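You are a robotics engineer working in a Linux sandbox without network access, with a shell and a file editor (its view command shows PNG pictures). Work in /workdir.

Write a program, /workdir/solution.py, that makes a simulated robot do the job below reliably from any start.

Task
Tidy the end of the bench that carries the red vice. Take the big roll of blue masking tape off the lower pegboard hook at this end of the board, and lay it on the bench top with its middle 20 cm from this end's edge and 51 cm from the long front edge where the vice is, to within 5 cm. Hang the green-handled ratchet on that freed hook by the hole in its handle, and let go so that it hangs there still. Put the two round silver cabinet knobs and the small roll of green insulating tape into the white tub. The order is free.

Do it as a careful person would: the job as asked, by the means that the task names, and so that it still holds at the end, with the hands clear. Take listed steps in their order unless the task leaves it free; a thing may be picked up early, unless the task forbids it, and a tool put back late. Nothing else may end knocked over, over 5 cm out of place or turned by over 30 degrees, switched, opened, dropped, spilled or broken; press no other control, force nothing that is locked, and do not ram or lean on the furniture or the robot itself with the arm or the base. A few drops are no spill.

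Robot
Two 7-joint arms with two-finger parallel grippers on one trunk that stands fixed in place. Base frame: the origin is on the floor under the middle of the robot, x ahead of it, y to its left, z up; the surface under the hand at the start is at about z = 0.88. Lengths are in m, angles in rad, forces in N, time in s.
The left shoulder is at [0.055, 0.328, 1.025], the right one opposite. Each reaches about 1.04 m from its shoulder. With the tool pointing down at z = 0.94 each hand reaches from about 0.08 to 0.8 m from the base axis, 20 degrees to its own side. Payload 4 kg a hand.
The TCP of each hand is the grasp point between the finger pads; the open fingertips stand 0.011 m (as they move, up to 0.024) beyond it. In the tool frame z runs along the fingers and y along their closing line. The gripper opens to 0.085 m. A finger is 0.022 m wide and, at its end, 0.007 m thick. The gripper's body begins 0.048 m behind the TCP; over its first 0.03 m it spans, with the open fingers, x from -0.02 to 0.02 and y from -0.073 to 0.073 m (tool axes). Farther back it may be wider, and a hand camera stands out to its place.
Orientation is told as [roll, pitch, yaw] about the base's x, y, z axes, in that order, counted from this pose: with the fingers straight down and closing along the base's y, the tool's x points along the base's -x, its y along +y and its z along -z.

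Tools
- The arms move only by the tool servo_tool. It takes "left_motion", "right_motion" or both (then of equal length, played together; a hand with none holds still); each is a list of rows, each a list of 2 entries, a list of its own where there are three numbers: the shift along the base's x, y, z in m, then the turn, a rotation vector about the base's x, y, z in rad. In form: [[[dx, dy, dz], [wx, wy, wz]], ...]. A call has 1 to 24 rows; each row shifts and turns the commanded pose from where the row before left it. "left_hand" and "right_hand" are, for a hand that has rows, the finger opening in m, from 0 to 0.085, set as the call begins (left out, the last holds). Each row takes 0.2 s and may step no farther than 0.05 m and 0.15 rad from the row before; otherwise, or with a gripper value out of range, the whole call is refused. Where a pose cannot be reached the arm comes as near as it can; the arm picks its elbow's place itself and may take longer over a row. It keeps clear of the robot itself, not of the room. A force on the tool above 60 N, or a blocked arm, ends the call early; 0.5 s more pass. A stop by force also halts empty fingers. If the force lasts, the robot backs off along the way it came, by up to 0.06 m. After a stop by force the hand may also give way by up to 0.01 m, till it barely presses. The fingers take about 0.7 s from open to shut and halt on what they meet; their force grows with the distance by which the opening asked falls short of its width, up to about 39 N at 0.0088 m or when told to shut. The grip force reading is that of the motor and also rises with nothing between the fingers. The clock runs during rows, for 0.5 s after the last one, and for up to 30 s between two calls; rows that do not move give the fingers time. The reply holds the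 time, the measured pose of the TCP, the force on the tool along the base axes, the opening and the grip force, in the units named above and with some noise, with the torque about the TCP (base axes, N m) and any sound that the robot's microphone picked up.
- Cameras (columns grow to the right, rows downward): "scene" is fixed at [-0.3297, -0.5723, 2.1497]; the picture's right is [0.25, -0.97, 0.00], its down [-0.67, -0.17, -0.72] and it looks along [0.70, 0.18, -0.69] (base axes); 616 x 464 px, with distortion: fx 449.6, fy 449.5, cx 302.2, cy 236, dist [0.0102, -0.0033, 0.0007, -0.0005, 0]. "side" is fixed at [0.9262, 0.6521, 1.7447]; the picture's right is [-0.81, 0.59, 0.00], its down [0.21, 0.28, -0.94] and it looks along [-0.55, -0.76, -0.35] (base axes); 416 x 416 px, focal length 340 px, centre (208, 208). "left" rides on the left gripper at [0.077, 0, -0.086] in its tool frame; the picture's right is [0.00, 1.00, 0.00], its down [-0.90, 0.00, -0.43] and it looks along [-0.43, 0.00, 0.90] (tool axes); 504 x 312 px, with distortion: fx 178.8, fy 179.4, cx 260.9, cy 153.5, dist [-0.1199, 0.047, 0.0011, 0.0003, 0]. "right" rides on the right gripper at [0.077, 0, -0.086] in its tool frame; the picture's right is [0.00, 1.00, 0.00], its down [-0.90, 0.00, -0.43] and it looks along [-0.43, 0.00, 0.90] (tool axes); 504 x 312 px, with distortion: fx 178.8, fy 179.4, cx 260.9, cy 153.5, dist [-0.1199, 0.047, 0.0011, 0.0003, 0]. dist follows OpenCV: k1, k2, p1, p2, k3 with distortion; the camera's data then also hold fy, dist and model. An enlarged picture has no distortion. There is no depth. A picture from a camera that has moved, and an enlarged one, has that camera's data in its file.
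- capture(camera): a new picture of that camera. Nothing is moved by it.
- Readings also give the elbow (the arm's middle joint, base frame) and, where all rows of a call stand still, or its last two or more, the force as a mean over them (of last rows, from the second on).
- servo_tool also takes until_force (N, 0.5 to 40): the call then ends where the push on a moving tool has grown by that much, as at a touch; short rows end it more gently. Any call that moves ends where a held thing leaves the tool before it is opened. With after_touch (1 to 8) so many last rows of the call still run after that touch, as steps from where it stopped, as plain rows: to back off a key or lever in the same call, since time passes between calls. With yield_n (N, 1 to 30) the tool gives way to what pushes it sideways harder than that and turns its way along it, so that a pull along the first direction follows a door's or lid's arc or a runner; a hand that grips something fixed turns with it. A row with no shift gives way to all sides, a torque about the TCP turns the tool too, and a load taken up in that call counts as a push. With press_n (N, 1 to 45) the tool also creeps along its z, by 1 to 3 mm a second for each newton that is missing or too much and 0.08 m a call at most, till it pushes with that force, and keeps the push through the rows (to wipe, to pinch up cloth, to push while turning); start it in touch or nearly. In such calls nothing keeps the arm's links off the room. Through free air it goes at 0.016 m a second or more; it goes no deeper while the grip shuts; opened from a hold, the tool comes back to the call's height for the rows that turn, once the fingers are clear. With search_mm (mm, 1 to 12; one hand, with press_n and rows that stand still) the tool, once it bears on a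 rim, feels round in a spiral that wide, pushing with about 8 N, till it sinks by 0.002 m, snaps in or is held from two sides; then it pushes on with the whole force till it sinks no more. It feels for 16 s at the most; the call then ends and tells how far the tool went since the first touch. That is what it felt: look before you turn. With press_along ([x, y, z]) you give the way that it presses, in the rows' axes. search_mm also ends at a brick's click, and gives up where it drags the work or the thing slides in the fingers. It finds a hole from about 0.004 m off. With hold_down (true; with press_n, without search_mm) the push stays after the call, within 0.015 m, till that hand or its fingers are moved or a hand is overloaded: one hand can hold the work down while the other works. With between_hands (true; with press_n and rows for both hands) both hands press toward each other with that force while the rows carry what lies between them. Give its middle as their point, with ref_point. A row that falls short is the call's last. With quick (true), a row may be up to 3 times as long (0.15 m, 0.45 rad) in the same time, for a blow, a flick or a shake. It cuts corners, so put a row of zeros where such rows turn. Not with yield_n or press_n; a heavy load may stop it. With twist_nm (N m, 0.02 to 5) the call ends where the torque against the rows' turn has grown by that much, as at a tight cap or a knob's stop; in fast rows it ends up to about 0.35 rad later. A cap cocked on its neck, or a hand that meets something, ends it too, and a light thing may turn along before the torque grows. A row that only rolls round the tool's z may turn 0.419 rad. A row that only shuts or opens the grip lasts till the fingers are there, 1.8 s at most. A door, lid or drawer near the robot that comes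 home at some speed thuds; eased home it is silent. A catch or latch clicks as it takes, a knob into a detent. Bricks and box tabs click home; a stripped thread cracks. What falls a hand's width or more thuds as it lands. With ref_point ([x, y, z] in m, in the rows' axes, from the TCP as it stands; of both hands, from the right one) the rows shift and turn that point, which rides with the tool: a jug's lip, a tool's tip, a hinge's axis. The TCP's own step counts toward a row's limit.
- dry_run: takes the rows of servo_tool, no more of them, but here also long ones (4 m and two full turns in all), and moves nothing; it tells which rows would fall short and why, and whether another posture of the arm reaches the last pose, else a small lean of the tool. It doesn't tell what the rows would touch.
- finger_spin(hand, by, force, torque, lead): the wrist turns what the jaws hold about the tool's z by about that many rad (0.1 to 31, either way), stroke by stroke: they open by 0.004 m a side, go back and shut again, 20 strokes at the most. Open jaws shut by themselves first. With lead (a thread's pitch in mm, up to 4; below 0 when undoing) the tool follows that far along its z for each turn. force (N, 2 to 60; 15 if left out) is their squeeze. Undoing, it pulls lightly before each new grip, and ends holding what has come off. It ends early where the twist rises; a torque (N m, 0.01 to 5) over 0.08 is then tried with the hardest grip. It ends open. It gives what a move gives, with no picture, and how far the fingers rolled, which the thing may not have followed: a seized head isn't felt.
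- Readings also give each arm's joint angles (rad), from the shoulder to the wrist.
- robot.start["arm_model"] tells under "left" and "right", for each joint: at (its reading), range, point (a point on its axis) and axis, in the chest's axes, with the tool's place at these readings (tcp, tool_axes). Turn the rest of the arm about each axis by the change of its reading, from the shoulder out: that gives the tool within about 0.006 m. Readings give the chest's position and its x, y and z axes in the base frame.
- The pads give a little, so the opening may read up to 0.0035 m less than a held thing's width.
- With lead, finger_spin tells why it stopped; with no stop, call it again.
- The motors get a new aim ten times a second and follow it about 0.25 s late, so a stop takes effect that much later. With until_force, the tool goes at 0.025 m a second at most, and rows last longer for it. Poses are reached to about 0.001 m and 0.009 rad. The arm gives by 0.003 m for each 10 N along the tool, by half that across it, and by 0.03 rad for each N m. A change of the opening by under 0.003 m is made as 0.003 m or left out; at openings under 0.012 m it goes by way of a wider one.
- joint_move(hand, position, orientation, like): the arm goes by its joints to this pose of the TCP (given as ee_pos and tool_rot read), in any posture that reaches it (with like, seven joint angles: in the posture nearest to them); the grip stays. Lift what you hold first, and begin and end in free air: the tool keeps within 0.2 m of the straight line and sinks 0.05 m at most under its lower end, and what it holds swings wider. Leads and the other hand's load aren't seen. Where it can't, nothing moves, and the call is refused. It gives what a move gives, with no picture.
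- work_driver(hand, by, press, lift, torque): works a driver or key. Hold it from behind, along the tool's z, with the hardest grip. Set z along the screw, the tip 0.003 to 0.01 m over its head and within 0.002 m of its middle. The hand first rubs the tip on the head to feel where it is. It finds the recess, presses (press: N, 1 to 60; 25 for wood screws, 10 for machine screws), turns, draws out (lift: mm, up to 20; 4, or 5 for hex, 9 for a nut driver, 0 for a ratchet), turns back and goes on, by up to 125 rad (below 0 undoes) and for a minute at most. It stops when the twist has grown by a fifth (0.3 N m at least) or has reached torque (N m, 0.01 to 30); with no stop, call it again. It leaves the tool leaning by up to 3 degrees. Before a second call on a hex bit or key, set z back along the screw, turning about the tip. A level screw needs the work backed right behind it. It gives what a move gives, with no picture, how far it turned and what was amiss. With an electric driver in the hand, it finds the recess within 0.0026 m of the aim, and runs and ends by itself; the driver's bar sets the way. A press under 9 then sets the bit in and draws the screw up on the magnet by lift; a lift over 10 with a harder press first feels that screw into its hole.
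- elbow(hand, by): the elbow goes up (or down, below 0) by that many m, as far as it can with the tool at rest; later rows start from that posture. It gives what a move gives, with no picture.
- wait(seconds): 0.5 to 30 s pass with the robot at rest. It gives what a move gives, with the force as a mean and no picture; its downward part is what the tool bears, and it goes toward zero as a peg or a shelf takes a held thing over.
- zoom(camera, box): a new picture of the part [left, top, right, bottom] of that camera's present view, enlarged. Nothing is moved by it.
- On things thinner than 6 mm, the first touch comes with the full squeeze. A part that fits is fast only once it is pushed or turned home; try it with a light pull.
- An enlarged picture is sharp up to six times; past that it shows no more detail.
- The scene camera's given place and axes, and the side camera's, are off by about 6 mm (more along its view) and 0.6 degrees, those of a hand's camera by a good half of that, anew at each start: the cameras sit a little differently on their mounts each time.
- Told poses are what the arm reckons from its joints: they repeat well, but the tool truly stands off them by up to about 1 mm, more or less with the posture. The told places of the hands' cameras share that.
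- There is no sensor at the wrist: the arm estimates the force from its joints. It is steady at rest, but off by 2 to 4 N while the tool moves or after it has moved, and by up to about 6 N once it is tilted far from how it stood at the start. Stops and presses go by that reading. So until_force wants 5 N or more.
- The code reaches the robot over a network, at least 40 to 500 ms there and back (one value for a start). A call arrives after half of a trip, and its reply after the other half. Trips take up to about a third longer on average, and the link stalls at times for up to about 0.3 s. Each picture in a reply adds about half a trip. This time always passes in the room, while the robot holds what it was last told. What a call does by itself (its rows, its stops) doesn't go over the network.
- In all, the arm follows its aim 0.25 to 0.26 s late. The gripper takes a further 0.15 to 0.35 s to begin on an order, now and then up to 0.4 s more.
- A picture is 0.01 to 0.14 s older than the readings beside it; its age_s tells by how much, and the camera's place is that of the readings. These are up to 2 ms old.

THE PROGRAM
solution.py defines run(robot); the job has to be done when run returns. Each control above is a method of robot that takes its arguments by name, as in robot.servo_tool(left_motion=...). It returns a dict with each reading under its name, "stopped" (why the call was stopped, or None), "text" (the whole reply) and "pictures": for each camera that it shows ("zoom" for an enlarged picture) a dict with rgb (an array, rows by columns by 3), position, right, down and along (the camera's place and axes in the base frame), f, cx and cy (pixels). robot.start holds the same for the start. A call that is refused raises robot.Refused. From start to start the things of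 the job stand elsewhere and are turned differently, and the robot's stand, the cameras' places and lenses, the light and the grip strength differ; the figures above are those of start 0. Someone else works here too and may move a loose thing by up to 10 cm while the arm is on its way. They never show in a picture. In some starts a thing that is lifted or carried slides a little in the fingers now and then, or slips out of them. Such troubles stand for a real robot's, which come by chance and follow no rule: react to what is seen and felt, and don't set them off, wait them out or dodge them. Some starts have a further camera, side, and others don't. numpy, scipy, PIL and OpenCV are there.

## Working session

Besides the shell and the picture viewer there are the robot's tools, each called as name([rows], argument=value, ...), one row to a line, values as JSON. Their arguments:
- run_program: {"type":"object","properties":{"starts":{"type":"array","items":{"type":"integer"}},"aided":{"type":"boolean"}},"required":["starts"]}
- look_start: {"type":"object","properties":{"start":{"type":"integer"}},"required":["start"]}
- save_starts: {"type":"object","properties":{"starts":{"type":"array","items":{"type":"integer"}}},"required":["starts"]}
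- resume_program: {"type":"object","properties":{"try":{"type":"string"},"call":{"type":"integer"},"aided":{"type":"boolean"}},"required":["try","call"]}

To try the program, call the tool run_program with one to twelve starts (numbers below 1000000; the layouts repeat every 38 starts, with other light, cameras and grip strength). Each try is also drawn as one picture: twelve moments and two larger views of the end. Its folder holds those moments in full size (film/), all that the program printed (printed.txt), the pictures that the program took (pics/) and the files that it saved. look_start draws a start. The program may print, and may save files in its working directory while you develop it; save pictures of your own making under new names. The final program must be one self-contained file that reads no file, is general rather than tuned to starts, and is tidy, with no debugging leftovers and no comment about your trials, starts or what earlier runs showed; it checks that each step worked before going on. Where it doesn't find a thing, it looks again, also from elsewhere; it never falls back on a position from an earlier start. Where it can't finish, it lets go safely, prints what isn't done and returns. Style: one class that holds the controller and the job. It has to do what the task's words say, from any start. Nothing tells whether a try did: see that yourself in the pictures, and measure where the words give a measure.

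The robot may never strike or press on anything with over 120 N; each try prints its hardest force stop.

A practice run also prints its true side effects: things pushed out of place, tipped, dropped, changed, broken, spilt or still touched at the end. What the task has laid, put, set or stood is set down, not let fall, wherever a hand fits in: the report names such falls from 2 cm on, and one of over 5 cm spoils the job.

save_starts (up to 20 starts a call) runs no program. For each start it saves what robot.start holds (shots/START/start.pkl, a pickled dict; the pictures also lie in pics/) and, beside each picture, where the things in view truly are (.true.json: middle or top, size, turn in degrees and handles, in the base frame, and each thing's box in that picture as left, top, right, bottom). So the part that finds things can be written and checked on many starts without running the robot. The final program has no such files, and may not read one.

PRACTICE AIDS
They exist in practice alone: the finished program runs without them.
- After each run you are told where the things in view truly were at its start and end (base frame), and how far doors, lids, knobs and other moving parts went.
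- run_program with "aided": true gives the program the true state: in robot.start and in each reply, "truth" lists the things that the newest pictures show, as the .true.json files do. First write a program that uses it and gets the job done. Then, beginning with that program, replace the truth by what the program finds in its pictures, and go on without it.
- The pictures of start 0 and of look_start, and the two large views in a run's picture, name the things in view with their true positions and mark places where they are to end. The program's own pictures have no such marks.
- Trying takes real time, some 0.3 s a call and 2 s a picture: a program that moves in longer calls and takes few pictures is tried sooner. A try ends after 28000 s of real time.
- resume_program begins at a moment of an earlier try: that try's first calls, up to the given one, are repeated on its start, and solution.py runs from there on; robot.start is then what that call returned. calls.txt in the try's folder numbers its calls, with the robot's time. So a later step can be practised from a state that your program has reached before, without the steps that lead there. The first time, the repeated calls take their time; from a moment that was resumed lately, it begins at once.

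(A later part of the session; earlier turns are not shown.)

run_program(starts=[212,213,214,215,216,217,218,219,220,221,222,243])

```text
start 212: the program ran to its end; ended at 798 s after 326 calls; force stops 0; side effects: none; picture: runs/063_start212/film.png
truly, at the start (base frame, m): masking tape middle [0.402, -0.844, 1.591], turned -11.0 degrees; ratchet middle [0.433, -0.55, 0.896], turned -131.0 degrees; bottom right pegboard hook top [0.402, -0.811, 1.629], turned 180.0 degrees; insulating tape middle [0.504, -0.29, 0.889], turned -81.0 degrees; weighing tub inside top [0.64, -0.321, 0.883], turned 9.0 degrees; cabinet knob middle [0.549, -0.58, 0.892], turned 104.0 degrees; cabinet knob middle [0.228, -0.251, 0.892], turned 168.0 degrees; vice jaw middle [0.34, -0.147, 0.958], slid to 0.0 (shut 0.0, open 0.064); vice screw handle middle [0.316, -0.057, 0.93], turned to 0.0 degrees (shut 0.0, open 3840.0); weighing tub middle [0.64, -0.321, 0.905], turned 9.0 degrees; bench grinder wheels middle [0.77, -0.48, 1.005], turned to 0.0 degrees (shut 0.0, open 180.0)
truly, at the end (base frame, m): masking tape middle [0.398, -0.67, 0.892], turned -74.0 degrees; ratchet middle [0.389, -0.717, 1.573], turned 92.0 degrees; bottom right pegboard hook top [0.402, -0.811, 1.629], turned 180.0 degrees; insulating tape middle [0.617, -0.34, 0.893], turned 27.0 degrees; weighing tub inside top [0.64, -0.321, 0.883], turned 9.0 degrees; cabinet knob middle [0.635, -0.294, 0.896], turned -64.0 degrees; cabinet knob middle [0.675, -0.321, 0.896], turned -155.0 degrees; vice jaw middle [0.34, -0.147, 0.958], slid to 0.0 (shut 0.0, open 0.064); weighing tub middle [0.64, -0.321, 0.905], turned 9.0 degrees; bench grinder wheels middle [0.77, -0.48,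 1.005], turned to 0.0 degrees (shut 0.0, open 180.0); vice screw handle middle [0.316, -0.057, 0.93], turned to 0.0 degrees (shut 0.0, open 3840.0); bench grinder switch middle [0.77, -0.405, 0.908], turned to -7.0 degrees (shut -7.0, open 7.0)
truly, parts that move: vice jaw slides from 0 (shut) to 64 (open) mm: 0 at the start, 0 to 0 on the way, 0 at the end; vice screw handle turns from 0 (shut) to 3840 (open) degrees: 0 at the start, 0 to 0 on the way, 0 at the end; bench grinder wheels turns from 0 (shut) to 180 (open) degrees: 0 at the start, 0 to 0 on the way, 0 at the end; bench grinder switch turns from -7 (shut) to 7 (open) degrees: -7 at the start, -7 to -7 on the way, -7 at the end
Trouble: the fingers did not shut on the tape.
Trouble: the knob slipped from the fingers.
Trouble: the knob slipped from the fingers.
Trouble: the knob slipped from the fingers.
Trouble: the knob slipped from the fingers.
The job is done.

start 213: the program ran to its end; ended at 439 s after 182 calls; force stops 0; side effects: none; picture: runs/063_start213/film.png
truly, at the start (base frame, m): masking tape middle [0.402, -0.794, 1.591], turned -11.0 degrees; ratchet middle [0.381, -0.49, 0.896], turned 18.0 degrees; bottom right pegboard hook top [0.402, -0.761, 1.629], turned 180.0 degrees; insulating tape middle [0.444, -0.198, 0.889], turned 133.0 degrees; weighing tub inside top [0.467, -0.343, 0.883], turned 83.0 degrees; cabinet knob middle [0.283, -0.572, 0.892], turned -91.0 degrees; cabinet knob middle [0.238, -0.5, 0.892], turned 15.0 degrees; weighing tub middle [0.467, -0.343, 0.905], turned 83.0 degrees; vice jaw middle [0.34, -0.097, 0.958], slid to 0.0 (shut 0.0, open 0.064); vice screw handle middle [0.316, -0.007, 0.93], turned to 0.0 degrees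 (shut 0.0, open 3840.0); bench grinder wheels middle [0.77, -0.43, 1.005], turned to 0.0 degrees (shut 0.0, open 180.0)
truly, at the end (base frame, m): masking tape middle [0.401, -0.601, 0.892], turned -76.0 degrees; ratchet middle [0.391, -0.667, 1.573], turned 91.0 degrees; bottom right pegboard hook top [0.402, -0.761, 1.629], turned 180.0 degrees; insulating tape middle [0.449, -0.366, 0.893], turned -173.0 degrees; weighing tub inside top [0.467, -0.343, 0.883], turned 83.0 degrees; cabinet knob middle [0.497, -0.349, 0.896], turned -9.0 degrees; cabinet knob middle [0.461, -0.307, 0.896], turned -40.0 degrees; weighing tub middle [0.467, -0.343, 0.905], turned 83.0 degrees; vice jaw middle [0.34, -0.097, 0.958], slid to 0.0 (shut 0.0, open 0.064); bench grinder wheels middle [0.77, -0.43, 1.005], turned to 0.0 degrees (shut 0.0, open 180.0); vice screw handle middle [0.316, -0.007, 0.93], turned to 0.0 degrees (shut 0.0, open 3840.0); bench grinder switch middle [0.77, -0.355, 0.908], turned to -7.0 degrees (shut -7.0, open 7.0)
truly, parts that move: vice jaw slides from 0 (shut) to 64 (open) mm: 0 at the start, 0 to 0 on the way, 0 at the end; vice screw handle turns from 0 (shut) to 3840 (open) degrees: 0 at the start, 0 to 0 on the way, 0 at the end; bench grinder wheels turns from 0 (shut) to 180 (open) degrees: 0 at the start, 0 to 0 on the way, 0 at the end; bench grinder switch turns from -7 (shut) to 7 (open) degrees: -7 at the start, -7 to -7 on the way, -7 at the end
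Trouble: the ratchet slipped from the fingers.
Trouble: the roll slipped from the fingers.
The job is done.

start 214: the program ran to its end; ended at 469 s after 180 calls; force stops 0; side effects: none; picture: runs/063_start214/film.png
truly, at the start (base frame, m): masking tape middle [0.352, -0.844, 1.591], turned -11.0 degrees; ratchet middle [0.47, -0.573, 0.896], turned -25.0 degrees; bottom right pegboard hook top [0.352, -0.811, 1.629], turned 180.0 degrees; insulating tape middle [0.386, -0.202, 0.889], turned -55.0 degrees; weighing tub inside top [0.58, -0.364, 0.883], turned 12.0 degrees; cabinet knob middle [0.371, -0.347, 0.892], turned 85.0 degrees; cabinet knob middle [0.279, -0.551, 0.892], turned -117.0 degrees; vice jaw middle [0.29, -0.147, 0.958], slid to 0.0 (shut 0.0, open 0.064); weighing tub middle [0.58, -0.364, 0.905], turned 12.0 degrees; vice screw handle middle [0.266, -0.057, 0.93], turned to 0.0 degrees (shut 0.0, open 3840.0); bench grinder wheels middle [0.72, -0.48, 1.005], turned to 0.0 degrees (shut 0.0, open 180.0); bench grinder switch middle [0.72, -0.405, 0.908], turned to -7.0 degrees (shut -7.0, open 7.0)
truly, at the end (base frame, m): 
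truly, parts that move: vice jaw slides from 0 (shut) to 64 (open) mm: 0 at the start, 0 to 0 on the way, 0 at the end; vice screw handle turns from 0 (shut) to 3840 (open) degrees: 0 at the start, 0 to 0 on the way, 0 at the end; bench grinder wheels turns from 0 (shut) to 180 (open) degrees: 0 at the start, 0 to 0 on the way, 0 at the end; bench grinder switch turns from -7 (shut) to 7 (open) degrees: -7 at the start, -7 to -7 on the way, -7 at the end
Trouble: the ratchet is not where it was seen before.
The job is done.

start 215: the program ran to its end; ended at 384 s after 144 calls; force stops 0; side effects: none; picture: runs/063_start215/film.png
truly, at the start (base frame, m): masking tape middle [0.402, -0.844, 1.591], turned -11.0 degrees; ratchet middle [0.414, -0.575, 0.896], turned 10.0 degrees; bottom right pegboard hook top [0.402, -0.811, 1.629], turned 180.0 degrees; insulating tape middle [0.695, -0.274, 0.889], turned 70.0 degrees; weighing tub inside top [0.541, -0.331, 0.883], turned -72.0 degrees; cabinet knob middle [0.245, -0.307, 0.892], turned -24.0 degrees; cabinet knob middle [0.236, -0.436, 0.892], turned 20.0 degrees; vice jaw middle [0.34, -0.147, 0.958], slid to 0.0 (shut 0.0, open 0.064); weighing tub middle [0.541, -0.331, 0.905], turned -72.0 degrees; vice screw handle middle [0.316, -0.057, 0.93], turned to 0.0 degrees (shut 0.0, open 3840.0); bench grinder wheels middle [0.77, -0.48, 1.005], turned to 0.0 degrees (shut 0.0, open 180.0)
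truly, at the end (base frame, m): 
truly, parts that move: vice jaw slides from 0 (shut) to 64 (open) mm: 0 at the start, 0 to 0 on the way, 0 at the end; vice screw handle turns from 0 (shut) to 3840 (open) degrees: 0 at the start, 0 to 0 on the way, 0 at the end; bench grinder wheels turns from 0 (shut) to 180 (open) degrees: 0 at the start, 0 to 0 on the way, 0 at the end; bench grinder switch turns from -7 (shut) to 7 (open) degrees: -7 at the start, -7 to -7 on the way, -7 at the end
The job is done.

start 216: the program ran to its end; ended at 332 s after 143 calls; force stops 0; side effects: none; picture: runs/063_start216/film.png
truly, at the start (base frame, m): masking tape middle [0.402, -0.794, 1.591], turned -11.0 degrees; ratchet middle [0.417, -0.534, 0.896], turned 163.0 degrees; bottom right pegboard hook top [0.402, -0.761, 1.629], turned 180.0 degrees; insulating tape middle [0.685, -0.329, 0.889], turned 80.0 degrees; weighing tub inside top [0.571, -0.234, 0.883], turned -80.0 degrees; cabinet knob middle [0.405, -0.422, 0.892], turned 58.0 degrees; cabinet knob middle [0.424, -0.254, 0.892], turned -28.0 degrees; vice jaw middle [0.34, -0.097, 0.958], slid to 0.0 (shut 0.0, open 0.064); weighing tub middle [0.571, -0.234, 0.905], turned -80.0 degrees; vice screw handle middle [0.316, -0.007, 0.93], turned to 0.0 degrees (shut 0.0, open 3840.0); bench grinder wheels middle [0.77, -0.43, 1.005], turned to 0.0 degrees (shut 0.0, open 180.0)
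truly, at the end (base frame, m): 
truly, parts that move: vice jaw slides from 0 (shut) to 64 (open) mm: 0 at the start, 0 to 0 on the way, 0 at the end; vice screw handle turns from 0 (shut) to 3840 (open) degrees: 0 at the start, 0 to 0 on the way, 0 at the end; bench grinder wheels turns from 0 (shut) to 180 (open) degrees: 0 at the start, 0 to 0 on the way, 0 at the end; bench grinder switch turns from -7 (shut) to 7 (open) degrees: -7 at the start, -7 to -7 on the way, -7 at the end
The job is done.

start 217: the program ran to its end; ended at 350 s after 144 calls; force stops 0; side effects: none; picture: runs/063_start217/film.png
truly, at the start (base frame, m): masking tape middle [0.402, -0.794, 1.591], turned -11.0 degrees; ratchet middle [0.306, -0.508, 0.896], turned -16.0 degrees; bottom right pegboard hook top [0.402, -0.761, 1.629], turned 180.0 degrees; insulating tape middle [0.557, -0.223, 0.889], turned -74.0 degrees; weighing tub inside top [0.435, -0.369, 0.883], turned 98.0 degrees; cabinet knob middle [0.443, -0.558, 0.892], turned 75.0 degrees; cabinet knob middle [0.244, -0.262, 0.892], turned 113.0 degrees; weighing tub middle [0.435, -0.369, 0.905], turned 98.0 degrees; vice jaw middle [0.34, -0.097, 0.958], slid to 0.0 (shut 0.0, open 0.064); vice screw handle middle [0.316, -0.007, 0.93], turned to 0.0 degrees (shut 0.0, open 3840.0); bench grinder wheels middle [0.77, -0.43, 1.005], turned to 0.0 degrees (shut 0.0, open 180.0)
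truly, at the end (base frame, m): 
truly, parts that move: vice jaw slides from 0 (shut) to 64 (open) mm: 0 at the start, 0 to 0 on the way, 0 at the end; vice screw handle turns from 0 (shut) to 3840 (open) degrees: 0 at the start, 0 to 0 on the way, 0 at the end; bench grinder wheels turns from 0 (shut) to 180 (open) degrees: 0 at the start, 0 to 0 on the way, 0 at the end; bench grinder switch turns from -7 (shut) to 7 (open) degrees: -7 at the start, -7 to -7 on the way, -7 at the end
The job is done.

start 218: the program ran to its end; ended at 431 s after 172 calls; force stops 0; side effects: none; picture: runs/063_start218/film.png
truly, at the start (base frame, m): masking tape middle [0.402, -0.794, 1.591], turned -11.0 degrees; ratchet middle [0.37, -0.518, 0.896], turned 0.0 degrees; bottom right pegboard hook top [0.402, -0.761, 1.629], turned 180.0 degrees; insulating tape middle [0.558, -0.161, 0.889], turned -79.0 degrees; weighing tub inside top [0.529, -0.307, 0.883], turned 108.0 degrees; cabinet knob middle [0.511, -0.545, 0.892], turned 0.0 degrees; cabinet knob middle [0.42, -0.463, 0.892], turned -168.0 degrees; weighing tub middle [0.529, -0.307, 0.905], turned 108.0 degrees; vice jaw middle [0.34, -0.097, 0.958], slid to 0.0 (shut 0.0, open 0.064); vice screw handle middle [0.316, -0.007, 0.93], turned to 0.0 degrees (shut 0.0, open 3840.0); bench grinder wheels middle [0.77, -0.43, 1.005], turned to 0.0 degrees (shut 0.0, open 180.0)
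truly, at the end (base frame, m): 
truly, parts that move: vice jaw slides from 0 (shut) to 64 (open) mm: 0 at the start, 0 to 0 on the way, 0 at the end; vice screw handle turns from 0 (shut) to 3840 (open) degrees: 0 at the start, 0 to 0 on the way, 0 at the end; bench grinder wheels turns from 0 (shut) to 180 (open) degrees: 0 at the start, 0 to 0 on the way, 0 at the end; bench grinder switch turns from -7 (shut) to 7 (open) degrees: -7 at the start, -7 to -7 on the way, -7 at the end
Trouble: the fingers did not shut on the ratchet.
The job is done.

start 219: the program ran to its end; ended at 413 s after 146 calls; force stops 0; side effects: none; picture: runs/063_start219/film.png
truly, at the start (base frame, m): masking tape middle [0.402, -0.794, 1.591], turned -11.0 degrees; ratchet middle [0.38, -0.457, 0.896], turned 0.0 degrees; bottom right pegboard hook top [0.402, -0.761, 1.629], turned 180.0 degrees; insulating tape middle [0.656, -0.224, 0.889], turned 13.0 degrees; weighing tub inside top [0.523, -0.305, 0.883], turned -16.0 degrees; cabinet knob middle [0.23, -0.417, 0.892], turned 96.0 degrees; cabinet knob middle [0.368, -0.534, 0.892], turned 146.0 degrees; weighing tub middle [0.523, -0.305, 0.905], turned -16.0 degrees; vice jaw middle [0.34, -0.097, 0.958], slid to 0.0 (shut 0.0, open 0.064); vice screw handle middle [0.316, -0.007, 0.93], turned to 0.0 degrees (shut 0.0, open 3840.0); bench grinder wheels middle [0.77, -0.43, 1.005], turned to 0.0 degrees (shut 0.0, open 180.0)
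truly, at the end (base frame, m): masking tape middle [0.398, -0.618, 0.892], turned -74.0 degrees; ratchet middle [0.393, -0.667, 1.573], turned 89.0 degrees; bottom right pegboard hook top [0.402, -0.761, 1.629], turned 180.0 degrees; insulating tape middle [0.495, -0.314, 0.893], turned -48.0 degrees; weighing tub inside top [0.523, -0.305, 0.883], turned -16.0 degrees; cabinet knob middle [0.527, -0.275, 0.896], turned 50.0 degrees; cabinet knob middle [0.557, -0.315, 0.896], turned 11.0 degrees; weighing tub middle [0.523, -0.305, 0.905], turned -16.0 degrees; vice jaw middle [0.34, -0.097, 0.958], slid to 0.0 (shut 0.0, open 0.064); bench grinder wheels middle [0.77, -0.43, 1.005], turned to 0.0 degrees (shut 0.0, open 180.0); vice screw handle middle [0.316, -0.007, 0.93], turned to 0.0 degrees (shut 0.0, open 3840.0); bench grinder switch middle [0.77, -0.355, 0.908], turned to -7.0 degrees (shut -7.0, open 7.0)
truly, parts that move: vice jaw slides from 0 (shut) to 64 (open) mm: 0 at the start, 0 to 0 on the way, 0 at the end; vice screw handle turns from 0 (shut) to 3840 (open) degrees: 0 at the start, 0 to 0 on the way, 0 at the end; bench grinder wheels turns from 0 (shut) to 180 (open) degrees: 0 at the start, 0 to 0 on the way, 0 at the end; bench grinder switch turns from -7 (shut) to 7 (open) degrees: -7 at the start, -7 to -7 on the way, -7 at the end
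The job is done.

start 220: the program ran to its end; ended at 488 s after 192 calls; force stops 0; side effects: bench knob was dropped, not set down; cabinet knob was let fall 8 cm into its place; picture: runs/063_start220/film.png
truly, at the start (base frame, m): masking tape middle [0.402, -0.794, 1.591], turned -11.0 degrees; ratchet middle [0.359, -0.478, 0.896], turned 40.0 degrees; bottom right pegboard hook top [0.402, -0.761, 1.629], turned 180.0 degrees; insulating tape middle [0.519, -0.224, 0.889], turned 87.0 degrees; weighing tub inside top [0.68, -0.271, 0.883], turned -25.0 degrees; cabinet knob middle [0.558, -0.407, 0.892], turned 66.0 degrees; cabinet knob middle [0.261, -0.26, 0.892], turned -169.0 degrees; vice jaw middle [0.34, -0.097, 0.958], slid to 0.0 (shut 0.0, open 0.064); vice screw handle middle [0.316, -0.007, 0.93], turned to 0.0 degrees (shut 0.0, open 3840.0); weighing tub middle [0.68, -0.271, 0.905], turned -25.0 degrees; bench grinder wheels middle [0.77, -0.43, 1.005], turned to 0.0 degrees (shut 0.0, open 180.0)
truly, at the end (base frame, m): 
truly, parts that move: vice jaw slides from 0 (shut) to 64 (open) mm: 0 at the start, 0 to 0 on the way, 0 at the end; vice screw handle turns from 0 (shut) to 3840 (open) degrees: 0 at the start, 0 to 0 on the way, 0 at the end; bench grinder wheels turns from 0 (shut) to 180 (open) degrees: 0 at the start, 0 to 0 on the way, 0 at the end; bench grinder switch turns from -7 (shut) to 7 (open) degrees: -7 at the start, -7 to -7 on the way, -7 at the end
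Trouble: the fingers did not shut on the tape.
Trouble: the knob slipped from the fingers.
The job is done.

start 221: the program ran to its end; ended at 334 s after 143 calls; force stops 0; side effects: none; picture: runs/063_start221/film.png
truly, at the start (base frame, m): masking tape middle [0.402, -0.844, 1.591], turned -11.0 degrees; ratchet middle [0.548, -0.624, 0.896], turned 61.0 degrees; bottom right pegboard hook top [0.402, -0.811, 1.629], turned 180.0 degrees; insulating tape middle [0.537, -0.219, 0.889], turned 162.0 degrees; weighing tub inside top [0.532, -0.355, 0.883], turned -20.0 degrees; cabinet knob middle [0.251, -0.311, 0.892], turned 169.0 degrees; cabinet knob middle [0.438, -0.549, 0.892], turned 155.0 degrees; vice jaw middle [0.34, -0.147, 0.958], slid to 0.0 (shut 0.0, open 0.064); weighing tub middle [0.532, -0.355, 0.905], turned -20.0 degrees; vice screw handle middle [0.316, -0.057, 0.93], turned to 0.0 degrees (shut 0.0, open 3840.0); bench grinder wheels middle [0.77, -0.48, 1.005], turned to 0.0 degrees (shut 0.0, open 180.0)
truly, at the end (base frame, m): masking tape middle [0.398, -0.67, 0.892], turned -75.0 degrees; ratchet middle [0.39, -0.717, 1.573], turned 91.0 degrees; bottom right pegboard hook top [0.402, -0.811, 1.629], turned 180.0 degrees; insulating tape middle [0.547, -0.376, 0.893], turned 140.0 degrees; weighing tub inside top [0.532, -0.355, 0.883], turned -20.0 degrees; cabinet knob middle [0.524, -0.326, 0.896], turned 75.0 degrees; cabinet knob middle [0.494, -0.357, 0.896], turned -150.0 degrees; weighing tub middle [0.532, -0.355, 0.905], turned -20.0 degrees; vice jaw middle [0.34, -0.147, 0.958], slid to 0.0 (shut 0.0, open 0.064); bench grinder wheels middle [0.77, -0.48, 1.005], turned to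 0.0 degrees (shut 0.0, open 180.0); vice screw handle middle [0.316, -0.057, 0.93], turned to 0.0 degrees (shut 0.0, open 3840.0); bench grinder switch middle [0.77, -0.405, 0.908], turned to -7.0 degrees (shut -7.0, open 7.0)
truly, parts that move: vice jaw slides from 0 (shut) to 64 (open) mm: 0 at the start, 0 to 0 on the way, 0 at the end; vice screw handle turns from 0 (shut) to 3840 (open) degrees: 0 at the start, 0 to 0 on the way, 0 at the end; bench grinder wheels turns from 0 (shut) to 180 (open) degrees: 0 at the start, 0 to 0 on the way, 0 at the end; bench grinder switch turns from -7 (shut) to 7 (open) degrees: -7 at the start, -7 to -7 on the way, -7 at the end
The job is done.

start 222: the program ran to its end; ended at 593 s after 226 calls; force stops 0; side effects: none; picture: runs/063_start222/film.png
truly, at the start (base frame, m): masking tape middle [0.402, -0.794, 1.591], turned -11.0 degrees; ratchet middle [0.523, -0.574, 0.896], turned 103.0 degrees; bottom right pegboard hook top [0.402, -0.761, 1.629], turned 180.0 degrees; insulating tape middle [0.699, -0.142, 0.889], turned 109.0 degrees; weighing tub inside top [0.604, -0.298, 0.883], turned 122.0 degrees; cabinet knob middle [0.272, -0.492, 0.892], turned -83.0 degrees; cabinet knob middle [0.421, -0.314, 0.892], turned 98.0 degrees; vice jaw middle [0.34, -0.097, 0.958], slid to 0.0 (shut 0.0, open 0.064); weighing tub middle [0.604, -0.298, 0.905], turned 122.0 degrees; vice screw handle middle [0.316, -0.007, 0.93], turned to 0.0 degrees (shut 0.0, open 3840.0); bench grinder wheels middle [0.77, -0.43, 1.005], turned to 0.0 degrees (shut 0.0, open 180.0)
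truly, at the end (base frame, m): masking tape middle [0.398, -0.618, 0.892], turned -74.0 degrees; ratchet middle [0.39, -0.667, 1.573], turned 91.0 degrees; bottom right pegboard hook top [0.402, -0.761, 1.629], turned 180.0 degrees; insulating tape middle [0.597, -0.311, 0.893], turned 80.0 degrees; weighing tub inside top [0.601, -0.294, 0.883], turned 122.0 degrees; cabinet knob middle [0.608, -0.259, 0.896], turned 83.0 degrees; cabinet knob middle [0.577, -0.264, 0.896], turned -90.0 degrees; weighing tub middle [0.601, -0.294, 0.905], turned 122.0 degrees; vice jaw middle [0.34, -0.097, 0.958], slid to 0.0 (shut 0.0, open 0.064); bench grinder wheels middle [0.77, -0.43, 1.005], turned to 0.0 degrees (shut 0.0, open 180.0); vice screw handle middle [0.316, -0.007, 0.93], turned to 0.0 degrees (shut 0.0, open 3840.0); bench grinder switch middle [0.77, -0.355, 0.908], turned to -7.0 degrees (shut -7.0, open 7.0)
truly, parts that move: vice jaw slides from 0 (shut) to 64 (open) mm: 0 at the start, 0 to 0 on the way, 0 at the end; vice screw handle turns from 0 (shut) to 3840 (open) degrees: 0 at the start, 0 to 0 on the way, 0 at the end; bench grinder wheels turns from 0 (shut) to 180 (open) degrees: 0 at the start, 0 to 0 on the way, 0 at the end; bench grinder switch turns from -7 (shut) to 7 (open) degrees: -7 at the start, -7 to -7 on the way, -7 at the end
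Trouble: the knob slipped from the fingers.
Trouble: the ratchet slipped from the fingers.
Trouble: the ratchet slipped from the fingers.
The job is done.

start 243: the program ran to its end; ended at 353 s after 145 calls; force stops 0; side effects: none; picture: runs/063_start243/film.png
truly, at the start (base frame, m): masking tape middle [0.552, -0.844, 1.591], turned -11.0 degrees; machine bench top top [1.55, -0.52, 0.88], turned 180.0 degrees; ratchet middle [0.457, -0.502, 0.896], turned -26.0 degrees; bottom right pegboard hook top [0.552, -0.811, 1.629], turned 180.0 degrees; insulating tape middle [0.793, -0.218, 0.889], turned -128.0 degrees; weighing tub inside top [0.651, -0.223, 0.883], turned -17.0 degrees; cabinet knob middle [0.366, -0.213, 0.892], turned -176.0 degrees; cabinet knob middle [0.665, -0.463, 0.892], turned 106.0 degrees; vice jaw middle [0.49, -0.147, 0.958], slid to 0.0 (shut 0.0, open 0.064); vice screw handle middle [0.466, -0.057, 0.93], turned to 0.0 degrees (shut 0.0, open 3840.0); weighing tub middle [0.651, -0.223, 0.905], turned -17.0 degrees
truly, at the end (base frame, m): masking tape middle [0.547, -0.671, 0.892], turned -27.0 degrees; machine bench top top [1.55, -0.52, 0.88], turned 180.0 degrees; ratchet middle [0.54, -0.717, 1.573], turned 90.0 degrees; bottom right pegboard hook top [0.552, -0.811, 1.629], turned 180.0 degrees; insulating tape middle [0.623, -0.231, 0.893], turned 113.0 degrees; weighing tub inside top [0.651, -0.223, 0.883], turned -17.0 degrees; cabinet knob middle [0.66, -0.194, 0.896], turned -163.0 degrees; cabinet knob middle [0.68, -0.248, 0.896], turned -171.0 degrees; vice jaw middle [0.49, -0.147, 0.958], slid to 0.0 (shut 0.0, open 0.064); weighing tub middle [0.651, -0.223, 0.905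], turned -17.0 degrees; vice screw handle middle [0.466, -0.057, 0.93], turned to 0.0 degrees (shut 0.0, open 3840.0)
truly, parts that move: vice jaw slides from 0 (shut) to 64 (open) mm: 0 at the start, 0 to 0 on the way, 0 at the end; vice screw handle turns from 0 (shut) to 3840 (open) degrees: 0 at the start, 0 to 0 on the way, 0 at the end; bench grinder wheels turns from 0 (shut) to 180 (open) degrees: 0 at the start, 0 to 0 on the way, 0 at the end; bench grinder switch turns from -7 (shut) to 7 (open) degrees: -7 at the start, -7 to -7 on the way, -7 at the end
The job is done.
```

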